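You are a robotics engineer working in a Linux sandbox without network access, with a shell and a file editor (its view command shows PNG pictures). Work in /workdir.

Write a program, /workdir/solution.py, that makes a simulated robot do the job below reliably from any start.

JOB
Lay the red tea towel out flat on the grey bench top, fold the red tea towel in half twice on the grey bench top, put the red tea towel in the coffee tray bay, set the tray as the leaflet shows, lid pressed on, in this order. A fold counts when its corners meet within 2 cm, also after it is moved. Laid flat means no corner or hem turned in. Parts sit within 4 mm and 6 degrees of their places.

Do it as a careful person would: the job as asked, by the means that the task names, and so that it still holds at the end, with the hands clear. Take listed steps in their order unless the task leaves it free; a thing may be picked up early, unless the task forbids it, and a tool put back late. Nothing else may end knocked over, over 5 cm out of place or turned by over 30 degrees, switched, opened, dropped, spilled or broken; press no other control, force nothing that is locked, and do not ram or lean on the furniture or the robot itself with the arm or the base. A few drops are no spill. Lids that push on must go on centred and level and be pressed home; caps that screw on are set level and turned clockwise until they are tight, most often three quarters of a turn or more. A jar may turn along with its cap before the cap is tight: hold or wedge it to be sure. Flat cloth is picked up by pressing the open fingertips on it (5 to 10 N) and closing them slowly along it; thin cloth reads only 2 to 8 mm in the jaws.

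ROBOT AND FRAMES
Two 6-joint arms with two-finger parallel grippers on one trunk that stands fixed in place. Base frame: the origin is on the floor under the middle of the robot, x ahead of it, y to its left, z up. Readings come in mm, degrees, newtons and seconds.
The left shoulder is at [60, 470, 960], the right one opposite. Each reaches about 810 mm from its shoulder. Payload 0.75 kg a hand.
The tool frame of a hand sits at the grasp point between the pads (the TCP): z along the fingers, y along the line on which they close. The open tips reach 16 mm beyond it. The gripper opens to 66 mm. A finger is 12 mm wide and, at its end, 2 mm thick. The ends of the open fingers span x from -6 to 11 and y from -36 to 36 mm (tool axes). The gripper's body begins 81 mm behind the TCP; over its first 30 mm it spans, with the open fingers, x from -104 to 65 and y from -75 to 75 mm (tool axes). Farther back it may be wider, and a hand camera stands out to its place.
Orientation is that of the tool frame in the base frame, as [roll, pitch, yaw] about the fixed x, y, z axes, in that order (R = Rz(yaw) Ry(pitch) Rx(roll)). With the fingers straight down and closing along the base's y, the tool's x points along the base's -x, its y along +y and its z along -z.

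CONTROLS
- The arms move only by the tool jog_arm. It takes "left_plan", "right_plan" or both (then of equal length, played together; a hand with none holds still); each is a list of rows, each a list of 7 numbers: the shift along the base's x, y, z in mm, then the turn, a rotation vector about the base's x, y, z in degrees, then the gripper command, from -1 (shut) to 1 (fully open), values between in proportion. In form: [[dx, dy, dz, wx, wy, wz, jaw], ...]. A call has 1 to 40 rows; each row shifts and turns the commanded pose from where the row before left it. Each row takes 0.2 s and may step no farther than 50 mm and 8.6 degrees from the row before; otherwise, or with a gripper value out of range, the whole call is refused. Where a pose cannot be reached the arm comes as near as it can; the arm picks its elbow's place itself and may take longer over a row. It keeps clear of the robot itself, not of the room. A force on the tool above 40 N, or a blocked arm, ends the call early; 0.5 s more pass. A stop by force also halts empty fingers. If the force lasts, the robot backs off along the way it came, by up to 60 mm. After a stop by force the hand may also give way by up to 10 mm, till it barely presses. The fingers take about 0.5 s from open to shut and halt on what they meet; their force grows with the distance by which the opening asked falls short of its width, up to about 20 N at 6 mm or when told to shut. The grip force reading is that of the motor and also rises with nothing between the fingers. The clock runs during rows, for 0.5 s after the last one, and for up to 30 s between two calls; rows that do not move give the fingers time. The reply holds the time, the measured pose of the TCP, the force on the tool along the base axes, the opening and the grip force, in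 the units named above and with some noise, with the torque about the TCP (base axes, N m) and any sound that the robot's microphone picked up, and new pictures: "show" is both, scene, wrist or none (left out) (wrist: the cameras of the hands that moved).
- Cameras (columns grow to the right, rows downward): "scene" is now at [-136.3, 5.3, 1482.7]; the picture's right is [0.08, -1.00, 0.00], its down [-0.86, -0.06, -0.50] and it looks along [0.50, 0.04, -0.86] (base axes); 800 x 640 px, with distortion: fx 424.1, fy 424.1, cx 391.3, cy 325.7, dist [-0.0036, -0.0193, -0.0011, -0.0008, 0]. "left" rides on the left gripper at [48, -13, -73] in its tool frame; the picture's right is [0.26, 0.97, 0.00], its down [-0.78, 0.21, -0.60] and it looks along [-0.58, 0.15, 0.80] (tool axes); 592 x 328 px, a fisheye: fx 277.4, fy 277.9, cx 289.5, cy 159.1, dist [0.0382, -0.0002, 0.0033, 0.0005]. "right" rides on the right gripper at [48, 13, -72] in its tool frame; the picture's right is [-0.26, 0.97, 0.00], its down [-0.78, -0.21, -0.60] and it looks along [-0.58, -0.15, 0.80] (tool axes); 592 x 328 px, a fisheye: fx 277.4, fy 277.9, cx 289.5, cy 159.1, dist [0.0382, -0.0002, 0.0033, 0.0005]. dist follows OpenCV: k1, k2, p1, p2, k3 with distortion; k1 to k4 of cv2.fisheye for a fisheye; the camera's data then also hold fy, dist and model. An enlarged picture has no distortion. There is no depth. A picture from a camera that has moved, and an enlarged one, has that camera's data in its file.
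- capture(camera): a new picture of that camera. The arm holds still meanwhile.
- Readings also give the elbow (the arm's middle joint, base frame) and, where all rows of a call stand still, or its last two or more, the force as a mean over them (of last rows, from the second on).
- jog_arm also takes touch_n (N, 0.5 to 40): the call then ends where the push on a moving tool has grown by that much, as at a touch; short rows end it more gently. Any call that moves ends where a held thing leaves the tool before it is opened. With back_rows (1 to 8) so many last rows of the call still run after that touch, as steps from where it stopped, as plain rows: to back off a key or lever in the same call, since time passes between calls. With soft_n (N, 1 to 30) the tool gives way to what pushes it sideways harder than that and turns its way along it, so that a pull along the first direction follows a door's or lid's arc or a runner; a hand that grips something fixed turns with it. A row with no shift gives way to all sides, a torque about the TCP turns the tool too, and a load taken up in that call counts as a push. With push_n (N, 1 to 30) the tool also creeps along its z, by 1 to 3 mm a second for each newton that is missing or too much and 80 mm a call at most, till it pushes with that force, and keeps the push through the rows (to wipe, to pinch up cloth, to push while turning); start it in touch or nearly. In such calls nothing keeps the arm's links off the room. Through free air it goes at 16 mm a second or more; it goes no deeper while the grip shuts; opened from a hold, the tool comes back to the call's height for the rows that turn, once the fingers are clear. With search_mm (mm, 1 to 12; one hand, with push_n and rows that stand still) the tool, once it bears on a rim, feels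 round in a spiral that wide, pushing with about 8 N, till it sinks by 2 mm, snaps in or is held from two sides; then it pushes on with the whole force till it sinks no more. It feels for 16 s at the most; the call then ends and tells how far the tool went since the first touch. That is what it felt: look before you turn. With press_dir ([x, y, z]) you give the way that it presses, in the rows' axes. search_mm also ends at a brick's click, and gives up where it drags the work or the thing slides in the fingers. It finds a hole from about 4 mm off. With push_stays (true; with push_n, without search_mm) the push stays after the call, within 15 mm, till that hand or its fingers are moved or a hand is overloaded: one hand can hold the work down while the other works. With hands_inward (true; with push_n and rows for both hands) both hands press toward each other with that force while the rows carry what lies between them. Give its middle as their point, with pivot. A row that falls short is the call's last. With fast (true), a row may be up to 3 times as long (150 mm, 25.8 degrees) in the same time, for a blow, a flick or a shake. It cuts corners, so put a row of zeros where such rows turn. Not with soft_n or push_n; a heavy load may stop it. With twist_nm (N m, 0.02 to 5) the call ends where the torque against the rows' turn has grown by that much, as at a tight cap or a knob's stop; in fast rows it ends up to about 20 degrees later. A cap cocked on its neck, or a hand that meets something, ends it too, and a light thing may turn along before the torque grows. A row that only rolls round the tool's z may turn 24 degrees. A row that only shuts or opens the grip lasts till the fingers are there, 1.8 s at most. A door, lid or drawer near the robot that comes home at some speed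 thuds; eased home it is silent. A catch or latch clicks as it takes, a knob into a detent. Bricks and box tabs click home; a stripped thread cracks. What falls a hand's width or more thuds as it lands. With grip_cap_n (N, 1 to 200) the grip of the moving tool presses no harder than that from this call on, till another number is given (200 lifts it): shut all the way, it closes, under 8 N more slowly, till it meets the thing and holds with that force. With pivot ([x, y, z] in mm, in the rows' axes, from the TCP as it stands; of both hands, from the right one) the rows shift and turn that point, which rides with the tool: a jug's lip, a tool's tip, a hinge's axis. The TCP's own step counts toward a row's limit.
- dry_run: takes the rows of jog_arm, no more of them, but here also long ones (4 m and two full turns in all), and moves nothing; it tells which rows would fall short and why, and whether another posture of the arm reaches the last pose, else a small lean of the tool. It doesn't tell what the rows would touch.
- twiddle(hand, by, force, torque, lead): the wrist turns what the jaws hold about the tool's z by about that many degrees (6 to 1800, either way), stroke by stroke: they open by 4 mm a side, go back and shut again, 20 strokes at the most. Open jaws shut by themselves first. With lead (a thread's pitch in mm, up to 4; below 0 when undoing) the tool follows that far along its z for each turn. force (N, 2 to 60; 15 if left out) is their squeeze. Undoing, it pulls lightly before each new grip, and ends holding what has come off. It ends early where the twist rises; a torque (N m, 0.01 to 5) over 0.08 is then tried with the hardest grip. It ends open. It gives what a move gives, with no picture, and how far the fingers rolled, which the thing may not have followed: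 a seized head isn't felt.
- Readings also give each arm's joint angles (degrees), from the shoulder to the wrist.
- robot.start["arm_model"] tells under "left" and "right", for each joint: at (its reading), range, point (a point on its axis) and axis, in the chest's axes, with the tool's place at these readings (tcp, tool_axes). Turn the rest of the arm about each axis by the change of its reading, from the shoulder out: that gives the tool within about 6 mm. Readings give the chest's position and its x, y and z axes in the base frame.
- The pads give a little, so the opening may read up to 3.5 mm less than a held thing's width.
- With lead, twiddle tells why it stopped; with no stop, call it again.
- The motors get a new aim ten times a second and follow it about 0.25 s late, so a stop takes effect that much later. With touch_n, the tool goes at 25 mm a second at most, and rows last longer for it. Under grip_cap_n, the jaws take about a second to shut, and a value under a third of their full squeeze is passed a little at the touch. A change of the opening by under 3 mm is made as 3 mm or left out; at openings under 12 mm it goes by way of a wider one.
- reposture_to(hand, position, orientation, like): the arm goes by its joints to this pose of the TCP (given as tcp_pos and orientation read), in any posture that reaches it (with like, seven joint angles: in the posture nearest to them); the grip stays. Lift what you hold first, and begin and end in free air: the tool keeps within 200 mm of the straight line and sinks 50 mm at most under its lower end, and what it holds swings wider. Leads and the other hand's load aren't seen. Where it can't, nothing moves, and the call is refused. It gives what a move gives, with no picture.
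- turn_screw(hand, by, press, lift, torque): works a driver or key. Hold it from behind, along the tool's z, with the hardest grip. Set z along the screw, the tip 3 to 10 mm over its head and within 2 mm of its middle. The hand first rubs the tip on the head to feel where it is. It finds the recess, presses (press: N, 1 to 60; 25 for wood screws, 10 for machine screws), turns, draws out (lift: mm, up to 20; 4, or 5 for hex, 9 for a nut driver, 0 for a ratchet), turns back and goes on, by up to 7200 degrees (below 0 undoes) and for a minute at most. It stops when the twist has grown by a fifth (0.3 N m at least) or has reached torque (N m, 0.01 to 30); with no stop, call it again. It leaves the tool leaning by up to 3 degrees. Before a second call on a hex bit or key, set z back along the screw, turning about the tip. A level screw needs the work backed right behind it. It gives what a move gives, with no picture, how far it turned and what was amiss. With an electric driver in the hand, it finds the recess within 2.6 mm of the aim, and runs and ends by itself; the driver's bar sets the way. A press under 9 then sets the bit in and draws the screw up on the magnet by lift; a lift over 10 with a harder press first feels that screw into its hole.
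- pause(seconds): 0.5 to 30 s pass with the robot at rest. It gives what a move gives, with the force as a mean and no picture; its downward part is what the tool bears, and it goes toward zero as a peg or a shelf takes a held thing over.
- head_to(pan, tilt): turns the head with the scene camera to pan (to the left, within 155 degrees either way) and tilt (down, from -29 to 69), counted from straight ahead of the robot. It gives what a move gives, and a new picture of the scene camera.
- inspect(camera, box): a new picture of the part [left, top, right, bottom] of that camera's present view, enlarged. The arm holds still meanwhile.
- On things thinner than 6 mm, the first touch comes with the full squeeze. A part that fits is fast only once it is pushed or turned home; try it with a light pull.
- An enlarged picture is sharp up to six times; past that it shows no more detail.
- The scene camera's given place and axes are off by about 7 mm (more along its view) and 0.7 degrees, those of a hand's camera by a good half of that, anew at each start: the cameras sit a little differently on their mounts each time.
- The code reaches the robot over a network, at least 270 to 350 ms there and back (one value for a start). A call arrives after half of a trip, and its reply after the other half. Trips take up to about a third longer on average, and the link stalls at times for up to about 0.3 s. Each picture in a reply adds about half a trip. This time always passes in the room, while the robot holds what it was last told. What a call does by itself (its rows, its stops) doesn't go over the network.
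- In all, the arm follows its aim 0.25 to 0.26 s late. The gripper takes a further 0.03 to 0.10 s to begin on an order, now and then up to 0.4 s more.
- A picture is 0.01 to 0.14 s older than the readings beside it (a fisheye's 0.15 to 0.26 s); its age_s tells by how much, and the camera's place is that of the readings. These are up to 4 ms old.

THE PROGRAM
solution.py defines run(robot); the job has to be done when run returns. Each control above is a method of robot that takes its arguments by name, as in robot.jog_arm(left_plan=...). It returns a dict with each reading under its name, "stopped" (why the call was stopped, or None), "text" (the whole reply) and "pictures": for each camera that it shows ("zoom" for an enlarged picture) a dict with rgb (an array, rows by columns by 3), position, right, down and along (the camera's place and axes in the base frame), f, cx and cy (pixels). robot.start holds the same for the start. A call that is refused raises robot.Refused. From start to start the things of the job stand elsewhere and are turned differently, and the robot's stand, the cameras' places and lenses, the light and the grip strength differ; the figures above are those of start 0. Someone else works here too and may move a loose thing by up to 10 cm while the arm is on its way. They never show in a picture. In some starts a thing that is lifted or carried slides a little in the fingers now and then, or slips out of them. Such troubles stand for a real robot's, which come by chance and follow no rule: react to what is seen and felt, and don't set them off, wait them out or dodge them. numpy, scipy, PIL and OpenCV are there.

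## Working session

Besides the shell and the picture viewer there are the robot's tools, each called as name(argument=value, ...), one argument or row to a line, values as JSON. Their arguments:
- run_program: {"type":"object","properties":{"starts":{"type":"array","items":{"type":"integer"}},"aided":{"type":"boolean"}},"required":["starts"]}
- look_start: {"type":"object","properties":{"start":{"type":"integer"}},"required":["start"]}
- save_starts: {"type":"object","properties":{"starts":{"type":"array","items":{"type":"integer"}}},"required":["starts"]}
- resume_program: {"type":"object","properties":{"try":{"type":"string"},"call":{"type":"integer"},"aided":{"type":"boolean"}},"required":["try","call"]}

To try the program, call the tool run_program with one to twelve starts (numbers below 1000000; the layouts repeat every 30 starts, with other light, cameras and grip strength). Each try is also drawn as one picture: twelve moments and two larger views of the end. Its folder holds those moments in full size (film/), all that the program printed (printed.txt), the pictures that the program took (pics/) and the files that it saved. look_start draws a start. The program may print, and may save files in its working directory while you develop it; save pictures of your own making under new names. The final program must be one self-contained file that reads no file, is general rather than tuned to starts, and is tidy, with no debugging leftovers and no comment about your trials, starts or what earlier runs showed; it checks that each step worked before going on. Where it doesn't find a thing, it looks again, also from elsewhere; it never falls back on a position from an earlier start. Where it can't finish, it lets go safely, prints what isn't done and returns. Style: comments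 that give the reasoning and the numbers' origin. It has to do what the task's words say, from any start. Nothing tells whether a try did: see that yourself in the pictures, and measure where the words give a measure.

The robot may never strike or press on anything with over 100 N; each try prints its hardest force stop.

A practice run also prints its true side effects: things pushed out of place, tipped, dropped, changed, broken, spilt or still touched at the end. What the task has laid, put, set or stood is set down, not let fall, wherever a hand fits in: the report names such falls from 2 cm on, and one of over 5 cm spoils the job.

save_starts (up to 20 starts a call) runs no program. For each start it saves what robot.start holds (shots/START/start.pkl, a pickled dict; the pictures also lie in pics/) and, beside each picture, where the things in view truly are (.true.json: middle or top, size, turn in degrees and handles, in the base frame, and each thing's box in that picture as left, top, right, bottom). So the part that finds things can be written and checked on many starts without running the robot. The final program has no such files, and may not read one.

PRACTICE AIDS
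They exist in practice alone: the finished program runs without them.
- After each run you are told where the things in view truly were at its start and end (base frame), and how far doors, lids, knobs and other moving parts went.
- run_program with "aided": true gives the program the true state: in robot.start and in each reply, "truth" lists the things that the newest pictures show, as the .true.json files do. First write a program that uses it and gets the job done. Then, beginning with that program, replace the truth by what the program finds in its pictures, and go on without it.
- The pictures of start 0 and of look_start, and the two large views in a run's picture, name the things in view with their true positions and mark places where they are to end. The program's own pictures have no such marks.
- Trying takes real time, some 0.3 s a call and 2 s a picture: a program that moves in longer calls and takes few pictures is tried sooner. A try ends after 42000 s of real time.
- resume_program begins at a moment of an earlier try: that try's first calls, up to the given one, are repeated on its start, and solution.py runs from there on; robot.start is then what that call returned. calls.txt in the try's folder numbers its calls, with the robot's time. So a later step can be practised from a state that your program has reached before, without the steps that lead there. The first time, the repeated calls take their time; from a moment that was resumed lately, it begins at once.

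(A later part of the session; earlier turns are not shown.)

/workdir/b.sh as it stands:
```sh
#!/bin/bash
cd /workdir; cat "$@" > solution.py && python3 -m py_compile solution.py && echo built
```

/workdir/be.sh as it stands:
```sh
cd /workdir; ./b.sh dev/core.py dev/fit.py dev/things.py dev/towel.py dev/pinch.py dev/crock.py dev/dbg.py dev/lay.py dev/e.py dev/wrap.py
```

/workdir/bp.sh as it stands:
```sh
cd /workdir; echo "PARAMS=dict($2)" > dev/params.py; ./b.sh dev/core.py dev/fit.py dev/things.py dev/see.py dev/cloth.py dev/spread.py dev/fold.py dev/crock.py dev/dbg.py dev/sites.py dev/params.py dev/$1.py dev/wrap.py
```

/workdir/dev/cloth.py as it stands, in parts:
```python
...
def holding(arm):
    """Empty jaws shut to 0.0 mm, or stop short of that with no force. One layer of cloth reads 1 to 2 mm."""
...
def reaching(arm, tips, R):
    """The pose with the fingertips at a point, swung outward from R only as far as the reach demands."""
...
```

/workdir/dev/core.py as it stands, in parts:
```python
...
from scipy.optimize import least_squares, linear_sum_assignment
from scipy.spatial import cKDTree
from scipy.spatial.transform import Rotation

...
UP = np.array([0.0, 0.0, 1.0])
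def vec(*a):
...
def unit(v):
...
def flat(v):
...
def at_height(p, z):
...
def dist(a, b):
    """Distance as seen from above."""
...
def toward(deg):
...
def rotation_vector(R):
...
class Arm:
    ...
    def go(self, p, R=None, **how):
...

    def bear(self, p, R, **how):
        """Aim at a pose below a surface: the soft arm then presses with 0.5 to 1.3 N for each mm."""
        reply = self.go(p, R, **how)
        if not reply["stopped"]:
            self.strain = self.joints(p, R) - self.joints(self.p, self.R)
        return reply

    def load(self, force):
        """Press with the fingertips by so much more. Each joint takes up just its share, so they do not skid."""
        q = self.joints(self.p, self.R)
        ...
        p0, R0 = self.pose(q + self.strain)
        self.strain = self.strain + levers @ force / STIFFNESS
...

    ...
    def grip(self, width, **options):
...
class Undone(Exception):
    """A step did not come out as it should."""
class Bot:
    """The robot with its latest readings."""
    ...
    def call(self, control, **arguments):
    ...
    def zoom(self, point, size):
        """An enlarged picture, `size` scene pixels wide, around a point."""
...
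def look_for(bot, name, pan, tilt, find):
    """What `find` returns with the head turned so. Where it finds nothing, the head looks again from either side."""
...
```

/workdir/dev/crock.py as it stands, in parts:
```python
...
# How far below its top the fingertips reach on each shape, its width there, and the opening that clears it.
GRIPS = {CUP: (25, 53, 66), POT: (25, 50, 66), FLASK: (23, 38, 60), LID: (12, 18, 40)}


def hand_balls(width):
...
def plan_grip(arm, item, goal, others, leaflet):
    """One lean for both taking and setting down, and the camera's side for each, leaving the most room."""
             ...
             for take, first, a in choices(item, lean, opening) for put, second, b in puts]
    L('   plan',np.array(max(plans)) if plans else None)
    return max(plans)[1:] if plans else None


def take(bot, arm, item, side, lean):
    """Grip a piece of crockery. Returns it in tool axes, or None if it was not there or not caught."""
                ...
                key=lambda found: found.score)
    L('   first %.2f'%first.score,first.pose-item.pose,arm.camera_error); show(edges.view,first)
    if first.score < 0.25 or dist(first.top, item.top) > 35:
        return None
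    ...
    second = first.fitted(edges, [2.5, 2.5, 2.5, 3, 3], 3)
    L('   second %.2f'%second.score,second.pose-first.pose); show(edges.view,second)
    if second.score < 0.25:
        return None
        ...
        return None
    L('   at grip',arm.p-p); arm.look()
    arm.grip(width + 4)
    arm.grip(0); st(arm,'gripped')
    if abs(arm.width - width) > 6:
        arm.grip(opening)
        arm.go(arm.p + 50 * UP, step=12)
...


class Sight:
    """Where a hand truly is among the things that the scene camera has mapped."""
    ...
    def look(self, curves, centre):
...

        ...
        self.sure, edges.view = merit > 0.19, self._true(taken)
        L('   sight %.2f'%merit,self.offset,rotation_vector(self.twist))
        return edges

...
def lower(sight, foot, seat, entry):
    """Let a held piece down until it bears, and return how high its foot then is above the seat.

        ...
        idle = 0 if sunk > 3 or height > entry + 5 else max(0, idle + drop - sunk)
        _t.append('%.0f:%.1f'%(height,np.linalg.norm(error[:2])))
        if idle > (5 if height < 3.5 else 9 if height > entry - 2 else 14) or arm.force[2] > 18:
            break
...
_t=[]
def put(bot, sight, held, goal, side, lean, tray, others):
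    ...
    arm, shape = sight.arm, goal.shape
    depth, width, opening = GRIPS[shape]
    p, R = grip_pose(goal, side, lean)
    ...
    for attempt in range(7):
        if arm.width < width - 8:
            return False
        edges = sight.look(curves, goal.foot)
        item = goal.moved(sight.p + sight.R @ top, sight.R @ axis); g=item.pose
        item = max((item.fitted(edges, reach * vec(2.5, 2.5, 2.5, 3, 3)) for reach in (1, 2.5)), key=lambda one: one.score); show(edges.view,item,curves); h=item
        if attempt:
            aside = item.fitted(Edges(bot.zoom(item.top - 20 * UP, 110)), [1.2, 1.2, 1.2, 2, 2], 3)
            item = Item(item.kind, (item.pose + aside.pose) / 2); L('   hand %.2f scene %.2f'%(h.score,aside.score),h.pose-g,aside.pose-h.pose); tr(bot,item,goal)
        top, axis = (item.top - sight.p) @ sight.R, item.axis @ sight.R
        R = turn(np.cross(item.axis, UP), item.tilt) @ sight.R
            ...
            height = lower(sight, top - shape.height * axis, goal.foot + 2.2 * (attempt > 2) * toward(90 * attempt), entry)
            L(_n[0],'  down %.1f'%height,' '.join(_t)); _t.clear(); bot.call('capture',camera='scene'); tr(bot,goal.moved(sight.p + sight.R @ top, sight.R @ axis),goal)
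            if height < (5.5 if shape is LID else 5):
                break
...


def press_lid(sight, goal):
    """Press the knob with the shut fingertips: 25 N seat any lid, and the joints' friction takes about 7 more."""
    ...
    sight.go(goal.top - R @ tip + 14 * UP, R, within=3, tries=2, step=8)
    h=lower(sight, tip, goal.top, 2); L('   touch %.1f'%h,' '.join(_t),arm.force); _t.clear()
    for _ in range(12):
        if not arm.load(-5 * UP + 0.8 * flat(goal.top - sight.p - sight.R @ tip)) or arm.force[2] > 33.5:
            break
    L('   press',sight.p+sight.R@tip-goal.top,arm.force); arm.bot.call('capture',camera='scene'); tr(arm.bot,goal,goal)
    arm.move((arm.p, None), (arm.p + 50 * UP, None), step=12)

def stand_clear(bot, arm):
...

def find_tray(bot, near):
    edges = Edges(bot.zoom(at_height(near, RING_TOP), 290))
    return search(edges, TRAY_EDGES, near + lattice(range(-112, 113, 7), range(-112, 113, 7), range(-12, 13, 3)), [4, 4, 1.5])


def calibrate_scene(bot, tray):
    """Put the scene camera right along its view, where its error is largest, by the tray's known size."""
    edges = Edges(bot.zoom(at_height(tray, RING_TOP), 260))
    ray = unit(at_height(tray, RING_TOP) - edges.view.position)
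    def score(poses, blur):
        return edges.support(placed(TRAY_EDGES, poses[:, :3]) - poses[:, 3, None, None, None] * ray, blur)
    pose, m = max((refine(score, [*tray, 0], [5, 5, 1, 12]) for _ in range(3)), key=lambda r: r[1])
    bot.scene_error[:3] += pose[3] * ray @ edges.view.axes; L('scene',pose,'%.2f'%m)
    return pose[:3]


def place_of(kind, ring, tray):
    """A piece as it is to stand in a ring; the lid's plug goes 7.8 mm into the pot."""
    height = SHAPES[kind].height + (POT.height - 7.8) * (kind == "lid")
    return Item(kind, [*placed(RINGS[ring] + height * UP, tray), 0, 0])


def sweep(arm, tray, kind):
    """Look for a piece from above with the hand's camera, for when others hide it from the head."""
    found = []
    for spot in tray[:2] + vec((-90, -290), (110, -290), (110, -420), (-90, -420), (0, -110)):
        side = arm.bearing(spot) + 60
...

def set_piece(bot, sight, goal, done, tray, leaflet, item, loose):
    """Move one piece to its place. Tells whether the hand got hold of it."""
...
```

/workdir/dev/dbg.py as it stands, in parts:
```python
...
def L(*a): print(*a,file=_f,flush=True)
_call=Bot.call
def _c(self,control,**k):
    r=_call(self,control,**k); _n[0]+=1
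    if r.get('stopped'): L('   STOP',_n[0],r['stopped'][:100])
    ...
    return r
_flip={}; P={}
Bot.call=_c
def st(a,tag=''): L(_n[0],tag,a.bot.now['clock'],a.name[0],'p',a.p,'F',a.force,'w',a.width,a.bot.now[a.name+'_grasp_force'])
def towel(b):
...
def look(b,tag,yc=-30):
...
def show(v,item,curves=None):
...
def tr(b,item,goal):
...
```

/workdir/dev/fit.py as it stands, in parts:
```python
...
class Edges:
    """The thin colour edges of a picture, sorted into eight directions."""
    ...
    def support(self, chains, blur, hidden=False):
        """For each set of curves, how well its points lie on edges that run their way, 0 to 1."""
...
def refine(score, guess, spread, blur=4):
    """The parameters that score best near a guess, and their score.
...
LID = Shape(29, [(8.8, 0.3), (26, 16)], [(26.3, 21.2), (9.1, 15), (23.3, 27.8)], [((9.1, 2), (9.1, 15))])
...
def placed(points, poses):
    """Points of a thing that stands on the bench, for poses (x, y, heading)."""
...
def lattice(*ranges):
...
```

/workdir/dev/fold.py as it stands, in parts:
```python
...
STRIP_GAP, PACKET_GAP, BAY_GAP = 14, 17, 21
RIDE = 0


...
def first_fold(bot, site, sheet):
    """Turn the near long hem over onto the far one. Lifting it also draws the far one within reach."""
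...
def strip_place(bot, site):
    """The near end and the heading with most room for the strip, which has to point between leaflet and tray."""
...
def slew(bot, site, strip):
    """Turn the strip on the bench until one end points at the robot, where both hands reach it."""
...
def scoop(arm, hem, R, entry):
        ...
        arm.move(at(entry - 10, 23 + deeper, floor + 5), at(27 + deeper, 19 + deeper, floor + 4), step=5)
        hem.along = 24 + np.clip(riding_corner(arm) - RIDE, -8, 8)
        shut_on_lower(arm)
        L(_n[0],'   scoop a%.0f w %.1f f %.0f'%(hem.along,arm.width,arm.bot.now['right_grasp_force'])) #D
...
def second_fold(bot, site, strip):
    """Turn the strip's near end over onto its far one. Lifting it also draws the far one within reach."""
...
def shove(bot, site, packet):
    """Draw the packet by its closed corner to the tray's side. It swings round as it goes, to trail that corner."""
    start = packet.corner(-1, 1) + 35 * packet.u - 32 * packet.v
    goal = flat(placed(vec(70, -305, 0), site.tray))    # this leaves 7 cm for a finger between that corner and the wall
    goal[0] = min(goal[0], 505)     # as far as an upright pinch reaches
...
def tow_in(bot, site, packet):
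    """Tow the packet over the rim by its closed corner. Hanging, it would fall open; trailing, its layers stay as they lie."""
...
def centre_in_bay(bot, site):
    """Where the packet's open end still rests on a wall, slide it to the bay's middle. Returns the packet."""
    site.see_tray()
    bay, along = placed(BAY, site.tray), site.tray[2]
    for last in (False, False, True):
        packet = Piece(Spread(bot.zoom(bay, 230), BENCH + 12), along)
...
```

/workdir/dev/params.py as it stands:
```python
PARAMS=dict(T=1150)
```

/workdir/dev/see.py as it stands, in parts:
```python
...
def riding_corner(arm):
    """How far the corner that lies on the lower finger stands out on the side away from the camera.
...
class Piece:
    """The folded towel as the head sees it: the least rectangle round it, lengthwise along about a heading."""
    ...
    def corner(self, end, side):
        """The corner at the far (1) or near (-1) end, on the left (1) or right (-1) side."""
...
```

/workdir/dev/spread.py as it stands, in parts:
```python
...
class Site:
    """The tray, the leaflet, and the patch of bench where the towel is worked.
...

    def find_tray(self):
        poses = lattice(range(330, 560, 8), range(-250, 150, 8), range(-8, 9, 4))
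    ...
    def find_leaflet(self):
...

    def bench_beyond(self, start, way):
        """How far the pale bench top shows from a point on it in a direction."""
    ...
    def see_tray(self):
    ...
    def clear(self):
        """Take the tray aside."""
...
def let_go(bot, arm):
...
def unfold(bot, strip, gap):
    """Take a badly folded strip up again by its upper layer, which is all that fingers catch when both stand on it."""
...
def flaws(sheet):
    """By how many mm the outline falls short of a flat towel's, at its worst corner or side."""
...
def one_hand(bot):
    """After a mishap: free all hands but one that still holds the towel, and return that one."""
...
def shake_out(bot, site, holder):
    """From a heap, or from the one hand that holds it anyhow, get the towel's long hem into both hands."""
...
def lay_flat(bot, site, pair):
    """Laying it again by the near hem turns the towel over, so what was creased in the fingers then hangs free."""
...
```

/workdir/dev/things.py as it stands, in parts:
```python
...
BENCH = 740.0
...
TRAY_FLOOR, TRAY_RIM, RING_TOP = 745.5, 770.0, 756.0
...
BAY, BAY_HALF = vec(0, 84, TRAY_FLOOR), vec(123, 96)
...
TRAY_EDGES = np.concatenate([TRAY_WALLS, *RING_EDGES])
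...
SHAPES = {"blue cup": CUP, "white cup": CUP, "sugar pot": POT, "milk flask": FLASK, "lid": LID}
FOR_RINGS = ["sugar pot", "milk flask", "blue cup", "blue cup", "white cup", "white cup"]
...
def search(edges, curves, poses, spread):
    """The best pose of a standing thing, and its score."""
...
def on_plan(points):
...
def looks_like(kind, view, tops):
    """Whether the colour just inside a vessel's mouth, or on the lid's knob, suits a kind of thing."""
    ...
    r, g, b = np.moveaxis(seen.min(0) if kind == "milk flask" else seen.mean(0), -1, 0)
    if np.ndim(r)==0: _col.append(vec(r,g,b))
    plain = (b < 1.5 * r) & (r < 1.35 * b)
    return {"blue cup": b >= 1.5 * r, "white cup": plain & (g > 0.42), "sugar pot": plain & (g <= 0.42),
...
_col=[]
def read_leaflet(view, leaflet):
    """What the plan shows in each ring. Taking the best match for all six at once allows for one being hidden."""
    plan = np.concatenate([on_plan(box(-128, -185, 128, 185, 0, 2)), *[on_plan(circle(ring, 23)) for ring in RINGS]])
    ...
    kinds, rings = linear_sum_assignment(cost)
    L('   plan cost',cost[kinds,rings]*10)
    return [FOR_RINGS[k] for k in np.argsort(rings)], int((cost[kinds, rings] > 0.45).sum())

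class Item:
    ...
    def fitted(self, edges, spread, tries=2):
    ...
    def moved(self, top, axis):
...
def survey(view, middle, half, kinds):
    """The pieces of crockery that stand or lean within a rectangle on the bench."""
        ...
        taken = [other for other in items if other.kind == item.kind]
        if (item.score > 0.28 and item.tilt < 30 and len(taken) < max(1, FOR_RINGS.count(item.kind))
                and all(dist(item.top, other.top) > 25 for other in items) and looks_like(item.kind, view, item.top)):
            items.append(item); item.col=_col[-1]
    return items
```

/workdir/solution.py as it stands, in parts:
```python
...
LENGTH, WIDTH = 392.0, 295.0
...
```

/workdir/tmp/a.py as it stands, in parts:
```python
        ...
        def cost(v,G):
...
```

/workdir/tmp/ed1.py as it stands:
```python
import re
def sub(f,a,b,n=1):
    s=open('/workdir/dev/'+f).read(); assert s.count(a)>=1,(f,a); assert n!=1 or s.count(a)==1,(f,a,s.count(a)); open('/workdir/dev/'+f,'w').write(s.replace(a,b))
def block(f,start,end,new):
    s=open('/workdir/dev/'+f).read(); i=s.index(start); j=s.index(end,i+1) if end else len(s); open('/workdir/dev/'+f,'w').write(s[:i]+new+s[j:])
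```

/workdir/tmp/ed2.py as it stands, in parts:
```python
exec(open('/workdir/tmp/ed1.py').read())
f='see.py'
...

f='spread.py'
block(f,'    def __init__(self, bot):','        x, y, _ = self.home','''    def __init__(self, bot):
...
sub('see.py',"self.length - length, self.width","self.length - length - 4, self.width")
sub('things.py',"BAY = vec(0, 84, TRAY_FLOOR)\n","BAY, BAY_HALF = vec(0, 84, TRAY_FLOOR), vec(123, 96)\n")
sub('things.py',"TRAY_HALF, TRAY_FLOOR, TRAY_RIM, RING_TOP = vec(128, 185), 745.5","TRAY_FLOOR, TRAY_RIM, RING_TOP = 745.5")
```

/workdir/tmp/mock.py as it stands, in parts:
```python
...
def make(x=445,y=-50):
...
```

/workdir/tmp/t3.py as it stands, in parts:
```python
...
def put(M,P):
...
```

```bash
cd /workdir && cp dev/crock.py dev/old166/crock.py; cp dev/things.py dev/old166/things.py; cat > tmp/ed3.py <<'E'
exec(open('/workdir/tmp/ed1.py').read())
sub('fold.py','RIDE = 0\n','')
sub('fold.py','''        hem.along = 24 + np.clip(riding_corner(arm) - RIDE, -8, 8)
''','''        hem.along = 16 + np.clip(riding_corner(arm), 0, 16)     # the leaning hand lays it down 16 mm farther out
''')
T='things.py'
sub(T,"    if np.ndim(r)==0: _col.append(vec(r,g,b))\n","")
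sub(T,"_col=[]\n","\n")
sub(T,"; item.col=_col[-1]","")
sub(T,"    L('   plan cost',cost[kinds,rings]*10)\n","    L('   plan cost',cost[kinds,rings]*10) #D\n")
sub(T,'''"""What the plan shows in each ring. Taking the best match for all six at once allows for one being hidden."""''',
      '''"""What the plan shows in each ring, or None. Taking the best match for all six at once allows for one being hidden."""''')
sub(T,"    return [FOR_RINGS[k] for k in np.argsort(rings)], int((cost[kinds, rings] > 0.45).sum())",
      "    return [FOR_RINGS[k] for k in np.argsort(rings)] if (cost[kinds, rings] > 0.45).sum() <= 1 else None")
sub(T,"item.tilt < 30","item.tilt < 38")
C='crock.py'
sub(C,"    L('   plan',np.array(max(plans)) if plans else None)\n","    L('   plan',np.array(max(plans)) if plans else None) #D\n")
sub(C,"show(edges.view,first)\n","show(edges.view,first) #D\n")
sub(C,"show(edges.view,second)\n","show(edges.view,second) #D\n")
sub(C,"    L('   at grip',arm.p-p); arm.look()\n","    L('   at grip',arm.p-p) #D\n")
sub(C,"    arm.grip(0); st(arm,'gripped')\n","    arm.grip(0)\n    st(arm,'gripped') #D\n")
sub(C,"rotation_vector(self.twist))\n","rotation_vector(self.twist)) #D\n")
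sub(C,"np.linalg.norm(error[:2])))\n","np.linalg.norm(error[:2]))) #D\n")
sub(C,"_t=[]\n","\n")
sub(C,"; g=item.pose\n","\n        g=item.pose #D\n")
sub(C,"; show(edges.view,item,curves); h=item\n","\n        show(edges.view,item,curves); h=item #D\n")
sub(C,"; L('   hand %.2f scene %.2f'%(h.score,aside.score),h.pose-g,aside.pose-h.pose); tr(bot,item,goal)\n","\n            L('   hand %.2f scene %.2f'%(h.score,aside.score),h.pose-g,aside.pose-h.pose); tr(bot,item,goal) #D\n")
sub(C,"bot.call('capture',camera='scene'); tr(bot,goal.moved(sight.p + sight.R @ top, sight.R @ axis),goal)\n","#D\n")
sub(C,"    h=lower(sight, tip, goal.top, 2); L('   touch %.1f'%h,' '.join(_t),arm.force); _t.clear()\n","    lower(sight, tip, goal.top, 2)\n    L('   touch',' '.join(_t),arm.force); _t.clear() #D\n")
sub(C,"; arm.bot.call('capture',camera='scene'); tr(arm.bot,goal,goal)\n"," #D\n")
block(C,"def find_tray","def place_of",'''def find_tray(bot, near):
    """The tray's pose, or None. An empty tray scores about 0.7, and chance edges 0.2."""
    edges = Edges(bot.zoom(at_height(near, RING_TOP), 290))
    tray, merit = search(edges, TRAY_EDGES, near + lattice(range(-112, 113, 7), range(-112, 113, 7), range(-12, 13, 3)), [4, 4, 1.5])
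    L('   tray %.2f'%merit,tray) #D
    return tray if merit > 0.3 else None


def calibrate_scene(bot, tray):
    """Put the scene camera right along its view, where its error is largest, by the tray's known size."""
    if tray is None:
        return None
    edges = Edges(bot.zoom(at_height(tray, RING_TOP), 260))
    ray = unit(at_height(tray, RING_TOP) - edges.view.position)

    def score(poses, blur):
        return edges.support(placed(TRAY_EDGES, poses[:, :3]) - poses[:, 3, None, None, None] * ray, blur)
    pose, merit = max((refine(score, [*tray, 0], [5, 5, 1, 12]) for _ in range(3)), key=lambda r: r[1])
    L('scene',pose,'%.2f'%merit) #D
    if merit < 0.4:
        return None
    bot.scene_error[:3] += pose[3] * ray @ edges.view.axes
    return pose[:3]


''')
block(C,"def set_piece",None,'''def move_piece(bot, sight, item, goal, others, tray, leaflet):
    """Move one piece to its place. Tells whether the hand got hold of it."""
    plan = plan_grip(sight.arm, item, goal, others, leaflet)
    held = plan and take(bot, sight.arm, item, plan[1], plan[0])
    if held and put(bot, sight, held, goal, plan[2], plan[0], tray, others) and goal.shape is LID:
        press_lid(sight, goal)
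    stand_clear(bot, sight.arm)
    return bool(held)


def seen_near(bot, guess):
    """The piece that the head sees close to where one is expected, or None."""
    edges = Edges(bot.zoom(guess.top - 20 * UP, 110))
    found = guess.fitted(edges, [3, 3, 1.5, 4, 4], 4)
    L('   seen %.2f'%found.score,found.pose-guess.pose); show(edges.view,found) #D
    return found if found.score > 0.3 and looks_like(guess.kind, edges.view, found.top) else None


def sits(item, goal):
    """Within the job's 4 mm and 6 degrees, less what the picture may be off."""
    return item is not None and dist(item.top, goal.top) < 3.6 and item.tilt < 5


def apart(items, spots, by):
    return [item for item in items if all(dist(item.top, spot) > by for spot in spots)]


def set_piece(bot, site, sight, step, before):
    """Carry out one step of the leaflet, (kind, ring), until the head sees the piece in its place."""
    kind, item, vain = step[0], None, []
    for attempt in range(7):
        goal, done = place_of(*step, site.tray), [place_of(*earlier, site.tray) for earlier in before]
        middle, taken = site.tray[:2] + (20, -250), [piece.top for piece in done]
        loose = apart(survey(bot.zoom(at_height(middle, 780), 300), middle, (290, 250), SHAPES), taken, 20)
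        L(_n[0],kind,'===== t=%d'%bot.clock,' '.join('%s%.2f'%(i.kind[:2],i.score) for i in loose)) #D
        if item is None:
            item = min((one for one in apart(loose, vain, 20) if one.kind == kind),
                       key=lambda one: dist(one.top, goal.top) + 1000 * (one.score < 0.35), default=None)
            item = item and (seen_near(bot, item) or item)
        if item is None:
            item = max(apart(sweep(sight.arm, site.tray, kind), taken + vain, 30), key=lambda one: one.score, default=None)
            L('   SWEEP',item and (item.score,item.pose)) #D
        if item is None:
            vain = []
            stand_clear(bot, sight.arm)
            continue
        sight.sure = kind == "lid" and attempt == 0     # the hand was there a moment ago with the pot
        others = [other for other in apart(loose, [item.top], 25) if other.score > 0.35] + done
        if not move_piece(bot, sight, item, goal, others, site.tray, site.leaflet):
            vain.append(item.top)
            L('   VAIN') #D
        site.tray = look_for(bot, "the tray", *TRAY_VIEW, lambda: find_tray(bot, site.tray))
        goal = place_of(*step, site.tray)
        item = seen_near(bot, goal)
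        item and tr(bot,item,goal) #D
        if sits(item, goal):
            return
    raise Undone("the " + kind + " is not in its place")


def set_tray(bot, site):
    """The leaflet's steps fill the rings from the far end, with the lid straight after the pot."""
    stand_clear(bot, bot.right)
    site.tray = look_for(bot, "the tray", *TRAY_VIEW, lambda: calibrate_scene(bot, find_tray(bot, site.tray)))
    kinds = look_for(bot, "the leaflet's plan", *TRAY_VIEW, site.read_plan)
    steps = [(kind, ring) for ring, kind in enumerate(kinds)]
    steps.insert(kinds.index("sugar pot") + 1, ("lid", kinds.index("sugar pot")))
    sight = Sight(bot.right)
    for count, step in enumerate(steps):
        set_piece(bot, site, sight, step, steps[:count])
    L('ALL DONE',bot.clock) #D
    [seen_near(bot,place_of(*s,site.tray)) for s in steps] #D
''')
sub(C,'''        if arm.width < width - 8:
''','''        if arm.width < width - 8:
            L('LOST') #D
''')
sub(C,'''LID: (12, 18, 40)}
''','''LID: (12, 18, 40)}
TRAY_VIEW = -18, 50     # the head's pan and tilt that take in tray, board and leaflet
''')
sub('spread.py','''    def bench_beyond(''','''    def read_plan(self):
        self.bot.call("capture", camera="scene")
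        leaflet = self.find_leaflet()
        if leaflet is None:
            return None
        self.leaflet = leaflet
        return read_leaflet(self.bot.zoom(placed(on_plan(BAY), leaflet), 130), leaflet)

    def bench_beyond(''')
sub('dbg.py','_flip={}; P={}','_flip={}; P={}; _t=[]')
E
python3 tmp/ed3.py; grep -h "plan cost" runs/*/log.txt | sort | uniq | awk '{print}' | tail -40; cat tmp/t3.py | head -30; ls shots | tr '\n' ' '
```

```text
   plan cost [0.5 1.5 0.6 1.  0.6 0.9]
   plan cost [0.5 1.8 0.4 0.9 0.4 0.3]
   plan cost [0.9 1.6 0.3 0.3 0.2 0.3]
   plan cost [1.2 1.4 0.3 0.9 0.2 0.5]
   plan cost [1.3 1.2 0.4 0.7 0.3 0.6]
   plan cost [1.3 1.3 0.5 0.7 0.4 0.5]
   plan cost [1.3 1.7 0.5 0.7 0.6 0.9]
   plan cost [1.4 1.4 0.8 0.9 0.6 0.3]
   plan cost [1.4 1.5 0.2 0.6 0.2 0.3]
   plan cost [1.4 1.7 0.7 1.  0.9 0.9]
   plan cost [1.4 1.9 0.4 0.5 0.2 0.3]
   plan cost [1.5 1.6 0.3 0.4 0.4 0.5]
   plan cost [1.6 1.4 0.7 0.9 0.9 0.9]
   plan cost [1.6 1.6 0.2 0.5 0.2 0.3]
   plan cost [1.7 1.7 0.8 0.9 0.3 0.9]
   plan cost [1.8 1.4 0.7 0.8 0.3 0.6]
   plan cost [1.8 1.5 0.3 0.7 0.6 0.4]
   plan cost [1.8 1.5 0.5 0.2 0.2 0.4]
   plan cost [1.9 1.4 0.7 0.9 0.8 0.9]
   plan cost [1.9 1.6 0.6 0.7 0.4 0.9]
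   plan cost [1.9 1.6 1.1 1.1 0.5 0.6]
   plan cost [1.9 1.7 0.2 0.3 0.3 0.4]
   plan cost [1.9 1.7 0.5 0.8 1.  0.3]
   plan cost [2.  1.4 0.8 0.8 1.  0.9]
   plan cost [2.  1.6 0.5 1.2 0.7 0.8]
   plan cost [2.  1.8 1.2 1.  0.7 0.8]
   plan cost [2.2 1.6 0.6 0.6 0.6 0.8]
   plan cost [2.5 1.7 1.2 0.7 0.8 0.9]
   plan cost [2.6 1.7 0.9 1.4 0.8 0.4]
exec(open('/workdir/tmp/v.py').read())
D=[]
def tray(p): 
    R=[vec(x+p[10],y,p[7]) for x in(-p[11],0,p[11]) for y in(p[8],p[9])]
    foot=[line((-128,-185,740),(-128,185,740),3),line((p[2],-p[3],745),(p[2],p[3],745),3)]
    return np.concatenate([circle(c,r) for c in R for r in p[:2]]+foot+[box(-128,-185,128,185,770,3),box(-p[2],-p[3],p[2],p[3],770,3),line((-120,p[4],p[6]),(120,p[4],p[6]),2),line((-120,p[5],p[6]),(120,p[5],p[6]),2)])
p=vec(25.3,30.6,122,179,-11,-17,768,755,-56,-134,0,78)
def put(M,P):
    R=Rotation.from_rotvec(P[:,3:],degrees=True).as_matrix(); return np.einsum('nij,abj->nabi',R,M-755*UP)+P[:,None,None,:3]
for s in (0,8,15,20,22):
    d=f'/workdir/runs/067_start{s}'; c=[x for x in pickle.load(open(d+'/truth.pkl','rb')) if x['name']=='coffee tray'][0]['centre']; E=Edges(load(sorted(glob.glob(d+'/pics/*zoom.png'))[1]))
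    sc=lambda P,b:E.support(put(tray(p),P),b).mean((1,2))
    q,m=max((refine(sc,[*c,0,0,0],[10,10,6,.7,.7,.7],blurs=(8,8,4,4,4,2,2,2,2,1,1,1,1)) for _ in range(2)),key=lambda r:r[1]); D.append([E,q,c])
for it in range(6):
    for i in range(len(p)):
        c=np.linspace(-1,1,15)*(4 if it<3 else 1); sc=[np.mean([E.support(put(tray(p+np.eye(len(p))[i]*a),q[None]),2 if it<3 else 1).mean() for E,q,_ in D]) for a in c]; p[i]+=c[np.argmax(sc)]
    M=tray(p)
    for d in D: d[1],_=refine(lambda P,b:d[0].support(put(M,P),b).mean((1,2)),d[1],[2,2,3,.4,.4,.3],blurs=(2,2,2,1,1,1,1),count=120)
    print(p,'%.2f'%max(sc))
for E,q,c in D: print(q-[*c,0,0,0])
0 1 10 11 12 13 14 15 16 17 18 19 2 20 21 22 23 24 25 26 27 28 29 3 30 31 32 33 34 35 36 37 38 39 4 5 6 7 8 9 
```

```bash
cd /workdir && cat > dev/main.py <<'E'
# ---------------------------------------------------------------------------
# The job
# ---------------------------------------------------------------------------

# One round from heap to bay takes about 700 s. Cloth never falls the same way twice, so a fresh round is worth a try.
PATIENCE = 6000


def check(gap, limit, bot):
    """Once the time for fresh rounds is nearly spent, what is close to the limit has to do."""
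    return gap <= limit + 4 * (bot.clock > PATIENCE - 1200)


def stow_towel(bot, site):
    """Lay the towel flat, fold it twice and put it in the bay. Whatever comes out wrong is taken up and begun again."""
    holder = askew = None
    for _ in range(40):
        if bot.clock > PATIENCE:
            break
        try:
            pair = unfold(bot, *askew) if askew else shake_out(bot, site, holder)
            L(_n[0],'UNFOLD' if askew else 'LONG HEM',bot.clock) #D
            strip = first_fold(bot, site, lay_flat(bot, site, pair))
            gap = strip.gap(bot, (1, -1), LENGTH)
            if not check(gap, STRIP_GAP, bot):
                askew = strip, gap
                continue
            packet = second_fold(bot, site, slew(bot, site, strip))
            if not check(packet.gap(bot, [1], LENGTH / 2), PACKET_GAP, bot):
                raise Undone("the corners do not meet")
            tow_in(bot, site, shove(bot, site, packet))
            if not check(centre_in_bay(bot, site).gap(bot, [1], LENGTH / 2, BENCH + 12), BAY_GAP, bot):
                raise Undone("the fold came apart on the way")
            L(_n[0],'STOWED',bot.clock) #D
            return
        except (Undone, bot.robot.Refused, ValueError) as mishap:   # ValueError: a picture with nothing to measure in it
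            print("Starting the towel again:", mishap)
            import traceback; L(_n[0],'UNDONE t=%d'%bot.clock,mishap,'' if isinstance(mishap,Undone) else traceback.format_exc()[-700:]) #D
            askew, holder = None, one_hand(bot)
    raise Undone("the towel would not come out right")


def release(bot):
    """Set down whatever a hand still holds, and take both hands clear."""
    for arm in (bot.left, bot.right):
        if holding(arm):
            arm.go(*reaching(arm, at_height(arm.tips, BENCH + 45), arm.R), step=12, touch_n=15)
        let_go(bot, arm)


def run(robot):
    bot = Bot(robot)
    steps = [("lay the towel flat, fold it twice and put it in the bay", stow_towel),
             ("put the tray back", bring_tray_back), ("set the tray", set_tray)]
    try:
        site = Site(bot)
        while steps:
            steps[0][1](bot, site)
            steps.pop(0)
    except (Undone, robot.Refused) as mishap:
        print("Stopped: %s. Not done: %s." % (mishap, "; ".join(name for name, _ in steps)))
        release(bot)
E
cat > dev/wrap.py <<'E'
_run=run
def run(robot):
    P.update(PARAMS)
    try: _run(robot)
    except Cut: L('CUT')
    except Exception:
        import traceback; L(traceback.format_exc()[-900:])
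E
python3 - <<'E'
exec(open('/workdir/tmp/ed1.py').read())
sub('dbg.py',"def _c(self,control,**k):\n","class Cut(Exception): pass\ndef _c(self,control,**k):\n    if self.now['clock']>P.get('T',1e9): raise Cut()\n")
sub('fold.py','''    start = packet.corner(-1, 1) + 35 * packet.u - 32 * packet.v
''','''    site.see_tray()
    start = packet.corner(-1, 1) + 35 * packet.u - 32 * packet.v
''')
E
cat > final.sh <<'E'
#!/bin/bash
# builds the final file without debug lines -> $1
cd /workdir; python3 - "$1" <<'P'
import sys
parts=[open('dev/%s.py'%n).read() for n in 'head core fit things see cloth spread fold crock main'.split()]
s=parts[0]+'\n\n\n'.join('\n'.join(l for l in p.split('\n') if not l.rstrip().endswith('#D')).strip('\n') for p in parts[1:])+'\n'
open(sys.argv[1],'w').write(s)
P
python3 -m py_compile $1 && wc $1; python3 -m pyflakes $1 2>&1 | head
E
chmod +x final.sh; cat > dev/head.py <<'E'
"""Lay a tea towel flat, fold it twice, put it in the tray's bay, and set the tray as its leaflet shows.

Everything is found by the cameras. The head maps the bench; each hand then aims by its own camera,
because the arms' readings are off by millimetres and degrees. Each step is checked before the next begins.
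"""
E
./final.sh /tmp/final.py; grep -n "L(\|_n\[\|pt(\|pf(\|uv(\|held(\|show(" /tmp/final.py | head; python3 -c "import pyflakes" ; python3 -c "import pylint"
```

```text
  2137  14070 103828 /tmp/final.py
python3.13: No module named pyflakesTraceback (most recent call last):
  File "<string>", line 1, in <module>
    import pyflakes
ModuleNotFoundError: No module named 'pyflakes'
Traceback (most recent call last):
  File "<string>", line 1, in <module>
    import pylint
ModuleNotFoundError: No module named 'pylint'
```

```bash
cd /workdir && cat > tmp/names.py <<'E'
import ast,sys,builtins,symtable
src=open(sys.argv[1]).read(); top=symtable.symtable(src,'f','exec'); G={s.get_name() for s in top.get_symbols() if s.is_assigned() or s.is_imported() or s.is_namespace()}; used=set()
def walk(t):
    for s in t.get_symbols():
        if s.is_referenced() and (s.is_global() or t is top):
            used.add(s.get_name())
            if s.get_name() not in G and not hasattr(builtins,s.get_name()): print('UNDEFINED',s.get_name(),'in',t.get_name())
        if t.get_type()=='function' and s.is_local() and not s.is_referenced() and s.get_name() not in ('_','self') and not any(s.get_name() in [x.get_name() for x in c.get_symbols()] for c in t.get_children()): print('unused local',s.get_name(),'in',t.get_name())
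    for c in t.get_children(): walk(c)
walk(top); print('unused globals',G-used)
T=ast.parse(src); A={n.attr for n in ast.walk(T) if isinstance(n,ast.Attribute) and isinstance(n.ctx,ast.Load)}
print('unused methods',[f.name for c in ast.walk(T) if isinstance(c,ast.ClassDef) for f in c.body if isinstance(f,ast.FunctionDef) and f.name not in A and f.name!='__init__'])
print('unused attrs',{n.attr for n in ast.walk(T) if isinstance(n,ast.Attribute) and isinstance(n.ctx,ast.Store)}-A)
print('long lines',sum(len(l)>130 for l in src.split('\n')),max(map(len,src.split('\n'))))
E
sed -i 's/python3 -m pyflakes $1 2>&1 | head/python3 tmp\/names.py $1/' final.sh; ./final.sh /tmp/final.py; ./bp.sh main "T=1500"
cat > tmp/k.py <<'E'
exec(open('/workdir/tmp/mock.py').read())
seq=iter([(15,40),(18,33),(20,26)]*50); _of=on_finger
def on_finger(a): _of(a); return next(seq)
def holds_two(a): return True
def find_tray(b,near): return near
for x,y in ((445,50),(495,-150)):
    m,b,s=make(x,y); sheet=s.towel(); print(flaws(sheet)); m.rect=(vec(365+147,s.middle,0),0,295,392)
    _fc=far_corners
    def far_corners(bot,hems,g,h,w):
        m.rect=(flat(g)-100*toward(h),h,200,w); return _fc(bot,hems,g,h,w)
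    first_fold(b,s,sheet); print('t',m.t); m.rect=(vec(420,s.middle,0),90,396,149); st=Piece(s.towel(),90); print(st.gap(b,(1,-1),392))
    pair=unfold(b,st,20); m.rect=(vec(s.near+147,s.middle,0),0,295,392); lay_flat(b,s,pair)
    n,h=strip_place(b,s); m.rect=(n+196*toward(h),h,396,149); pk=second_fold(b,s,slew(b,s,st)); far_corners=_fc; print(pk.gap(b,[1],196))
    g=vec(min(x+70,505),s.tray[1]-305,0); m.rect=(g+65*toward(-58)-43*toward(32),-58,200,155); tow_in(b,s,shove(b,s,pk))
    m.rect=(placed(BAY,s.tray),0,197,150); print(centre_in_bay(b,s).gap(b,[1],196,752)); one_hand(b); release(b)
E
timeout 550 python3 tmp/k.py 2>&1 | cut -c1-150 | tail -90
```

```text
  2137  14070 103828 /tmp/final.py
unused local .0 in genexpr
unused local q0 in arc
unused local q1 in arc
unused local i in move
unused local first in move
unused local .0 in genexpr
unused local normal in __init__
unused local v in __init__
unused local u in __init__
unused local weight in __init__
unused local .0 in genexpr
unused local .0 in genexpr
unused local .0 in genexpr
unused local pieces in box
unused local .0 in genexpr
unused local score in peaks
unused local blur in peaks
unused local .0 in genexpr
unused local seen in read_leaflet
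unused local printed in read_leaflet
unused local kind in read_leaflet
unused local .0 in genexpr
unused local .0 in genexpr
unused local least in outlines
unused local .0 in genexpr
unused local pitch in evenly
unused local run in evenly
unused local z in __init__
unused local p in lambda
unused local view in align
unused local reach in align
unused local level in align
unused local p in lambda
unused local .0 in genexpr
unused local .0 in genexpr
unused local .0 in genexpr
unused local .0 in genexpr
unused local lower in shut_on_lower
unused local way in go
unused local pose in drag
unused local k in drag
unused local way in stroke_off
unused local path in stroke_off
unused local strip in unfold
unused local depth in unfold
unused local .0 in genexpr
unused local .0 in genexpr
unused local arm in lambda
unused local end in far_corners
unused local v in far_corners
unused local pair in come_down
unused local ahead in come_down
unused local lean in come_down
unused local Rs in come_down
unused local short in come_down
unused local height in come_down
unused local .0 in genexpr
unused local .0 in genexpr
unused local strip in slew
unused local middle in slew
unused local half in slew
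unused local p in lambda
unused local depth in take_strip_end
unused local start in second_fold
unused local end in second_fold
unused local .0 in genexpr
unused local .0 in genexpr
unused local width in hand_balls
unused local goal in plan_grip
unused local choices in plan_grip
unused local opening in plan_grip
unused local .0 in genexpr
unused local bot in take
unused local .0 in genexpr
unused local .0 in genexpr
unused local depth in put
unused local opening in put
unused local .0 in genexpr
unused local .0 in genexpr
unused local .0 in genexpr
unused local .0 in genexpr
unused local bot in stand_clear
unused local .0 in genexpr
unused local spots in apart
unused local .0 in genexpr
unused local .0 in genexpr
unused local .0 in genexpr
unused globals {'ring', 'cKDTree', 'run'}
unused methods ['bear']
unused attrs set()
long lines 15 158
built
   piece [379.4 121.7] 90  392 x 201 fill 0.998
   beyond -1 -1
t 185.0999999999998
   piece [419.4 121.7] 90  396 x 150 fill 0.997
110    CHECK 8 true 0 (0 0 z0) 0,7 0,0
111    CHECK 1 true 0 (0 0 z0) 0,0 0,0
7.521316260466475
     l shift [0. 0.] level -0.2 z 740
     r shift [0. 0.] level -0.2 z 740
   BITE l -713 -268 -295 -1008 0
   BITE r -723 -268 -53 -1018 0
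151 SHEET t=269 None
   sides short [ 0.1  0.1 -0.3 -0.3] blunt [1.2 1.4 1.2 1.6] ang [90. 90. 90. 90.] area 1.001 4
   piece [489.4 185.7] 40  396 x 149 fill 0.999
     l shift [ 1.4 -0.1] level -0.2 z 740
187    scoop a27 w 1.6 f 20
187 HELD 2
   end 0.96 [450.1  56. ] 40 guess off [0. 0.]
   aim [-1.5 -1.3] [-1.5 -1.3]
   aim [-0.8 -0.6] [-2.2 -0.5]
   aim [-1.4  0.1] [-2.2 -0.5]
   aim [0. 0.] [-1.4  0.1]
   piece [372.9  -8.3] 40  200 x 149 fill 0.999
214    CHECK 1 true 0 (0 0 z0) 0,0 0,0
0.7260239686133425
   tray seen [445. 590.   0.]
   piece [502.2 206.9] -58  200 x 155 fill 0.999
   sight 0.03 [ 0.3 -1.7 -1.7] [ 0.9  0.4 -0.2]
   sight 0.03 [-0.4 -1.9 -2.1] [ 1.3  0.2 -0.5]
   sight 0.03 [-0.6 -1.9 -2.1] [ 1.3  0.2 -0.5]
     l shift [ 0.5 -0.8] level -0.2 z 740
245 HELD 3
   tray seen [445. 590.   0.]
   piece [436.9 664.4] 0  195 x 148 fill 0.998
   ends [89.4 64.5] [ 89.4 -83.7]
258    CHECK 1 true 0 (0 0 z0) 0,0 0,0
1.0969978293273979
   sides short [ 0.2  0.1 -0.2 -0.1] blunt [1.1 1.  1.5 1. ] ang [90. 90. 90. 90.] area 1.001 4
1.8317185890484793
282 DRAGGED t=25 None
     l shift [0. 0.] level -0.2 z 740
   LIMIT 299 right ('body', array([ 199., -235.,  809.])) [ 331. -171.  805.]
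314    trace r [ 16. -30.] floor 740 entry 158 off 1 end 41 31:  40,15 33,18 26,20 w 1.6
   LIMIT 317 left ('body', array([193.,  39., 797.])) [325. 144. 796.]
   LIMIT 320 left ('body', array([202., -27., 807.])) [ 350. -102.  811.]
332    trace l [15. 25.] floor 740 entry 325 off 2 end 41 32:  40,15 33,18 26,20 w 1.6
337 HELD 1
   end 0.97 [494. -16.] 0 guess off [1. 0.]
   aim [-3.  0.] [-3.  0.]
363   roll  l77:202 r75:202 l71:202 r69:202 l65:202 r63:202 l59:202 r57:202 l53:202 r51:202 l47:202 r45:202 l41:202 r39:202 l35:202 r33:202 l29:202 r2
   aim [-1.  0.] [-1.  0.]
   aim [-1.  0.] [-1.  0.]
   lowB 202 202
   piece [392.4 -16. ] 90  392 x 201 fill 0.998
   beyond -1 -1
t 181.2999999999998
   piece [419.3 -16. ] 90  396 x 150 fill 0.997
380    CHECK 9 true 0 (0 0 z0) 0,9 0,0
381    CHECK 1 true 0 (0 0 z0) 0,0 0,0
9.009101301867073
     l shift [0. 0.] level -0.2 z 740
     r shift [0. 0.] level -0.2 z 740
   BITE l -713 -277 -157 -1008 0
   BITE r -713 -276 -189 -1008 0
421 SHEET t=263 None
   sides short [ 0.2  0.  -0.3 -0.2] blunt [1.3 0.9 1.5 1.7] ang [90. 90. 90. 90.] area 1.001 4
   piece [546.8  52.8] 25  396 x 149 fill 0.999
     l shift [ 1.3 -0.5] level -0.2 z 740
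457    scoop a27 w 1.6 f 20
457 HELD 2
   end 0.96 [520.6 -42.2] 25 guess off [0. 0.]
   aim [-1.8 -0.8] [-1.8 -0.8]
   aim [-0.9 -0.4] [-1.8 -0.8]
   aim [-0.9 -0.4] [-1.3  0.5]
   aim [-0.4  0.9] [-1.3  0.5]
   piece [429.3 -84.3] 25  200 x 149 fill 0.999
484    CHECK 1 true 0 (0 0 z0) 0,0 0,0
0.8684226055391743
   tray seen [495. 390.   0.]
   piece [502.2   7.1] -58  200 x 155 fill 0.999
   sight 0.03 [-0.8 -0.5 -1.7] [ 0.9 -0.2 -0.4]
   sight 0.03 [-0.2 -0.5 -1.6] [ 0.9 -0.3 -0.3]
   sight 0.03 [-0.7 -0.5 -1.5] [ 1.1 -0.6 -0.4]
     l shift [ 1.4 -0.3] level -0.2 z 740
515 HELD 3
   tray seen [495. 390.   0.]
   piece [486.1 467.3] 0  195 x 148 fill 0.997
   ends [88.7 67.3] [ 88.7 -80.7]
528    CHECK 9 true 0 (0 0 z0) 8,0 0,0
8.542659912021355
```

```bash
cd /workdir && sed -i "/unused local/d" tmp/names.py && python3 - <<'E'
exec(open('/workdir/tmp/ed1.py').read())
sub('core.py',"from scipy.spatial import cKDTree\n","")
block('core.py',"    def bear(","    def load(","")
sub('crock.py',"def take(bot, arm,","def take(arm,"); sub('crock.py',"take(bot, sight.arm,","take(sight.arm,")
sub('crock.py',"stand_clear(bot, ","stand_clear(",9)
sub('crock.py',"    depth, width, opening = GRIPS[shape]","    width = GRIPS[shape][1]")
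E
./final.sh /tmp/final.py; ./bp.sh main "T=1500"
```

```text
  2129  14016 103450 /tmp/final.py
unused globals {'run', 'ring'}
unused methods []
unused attrs set()
long lines 15 158
built
```

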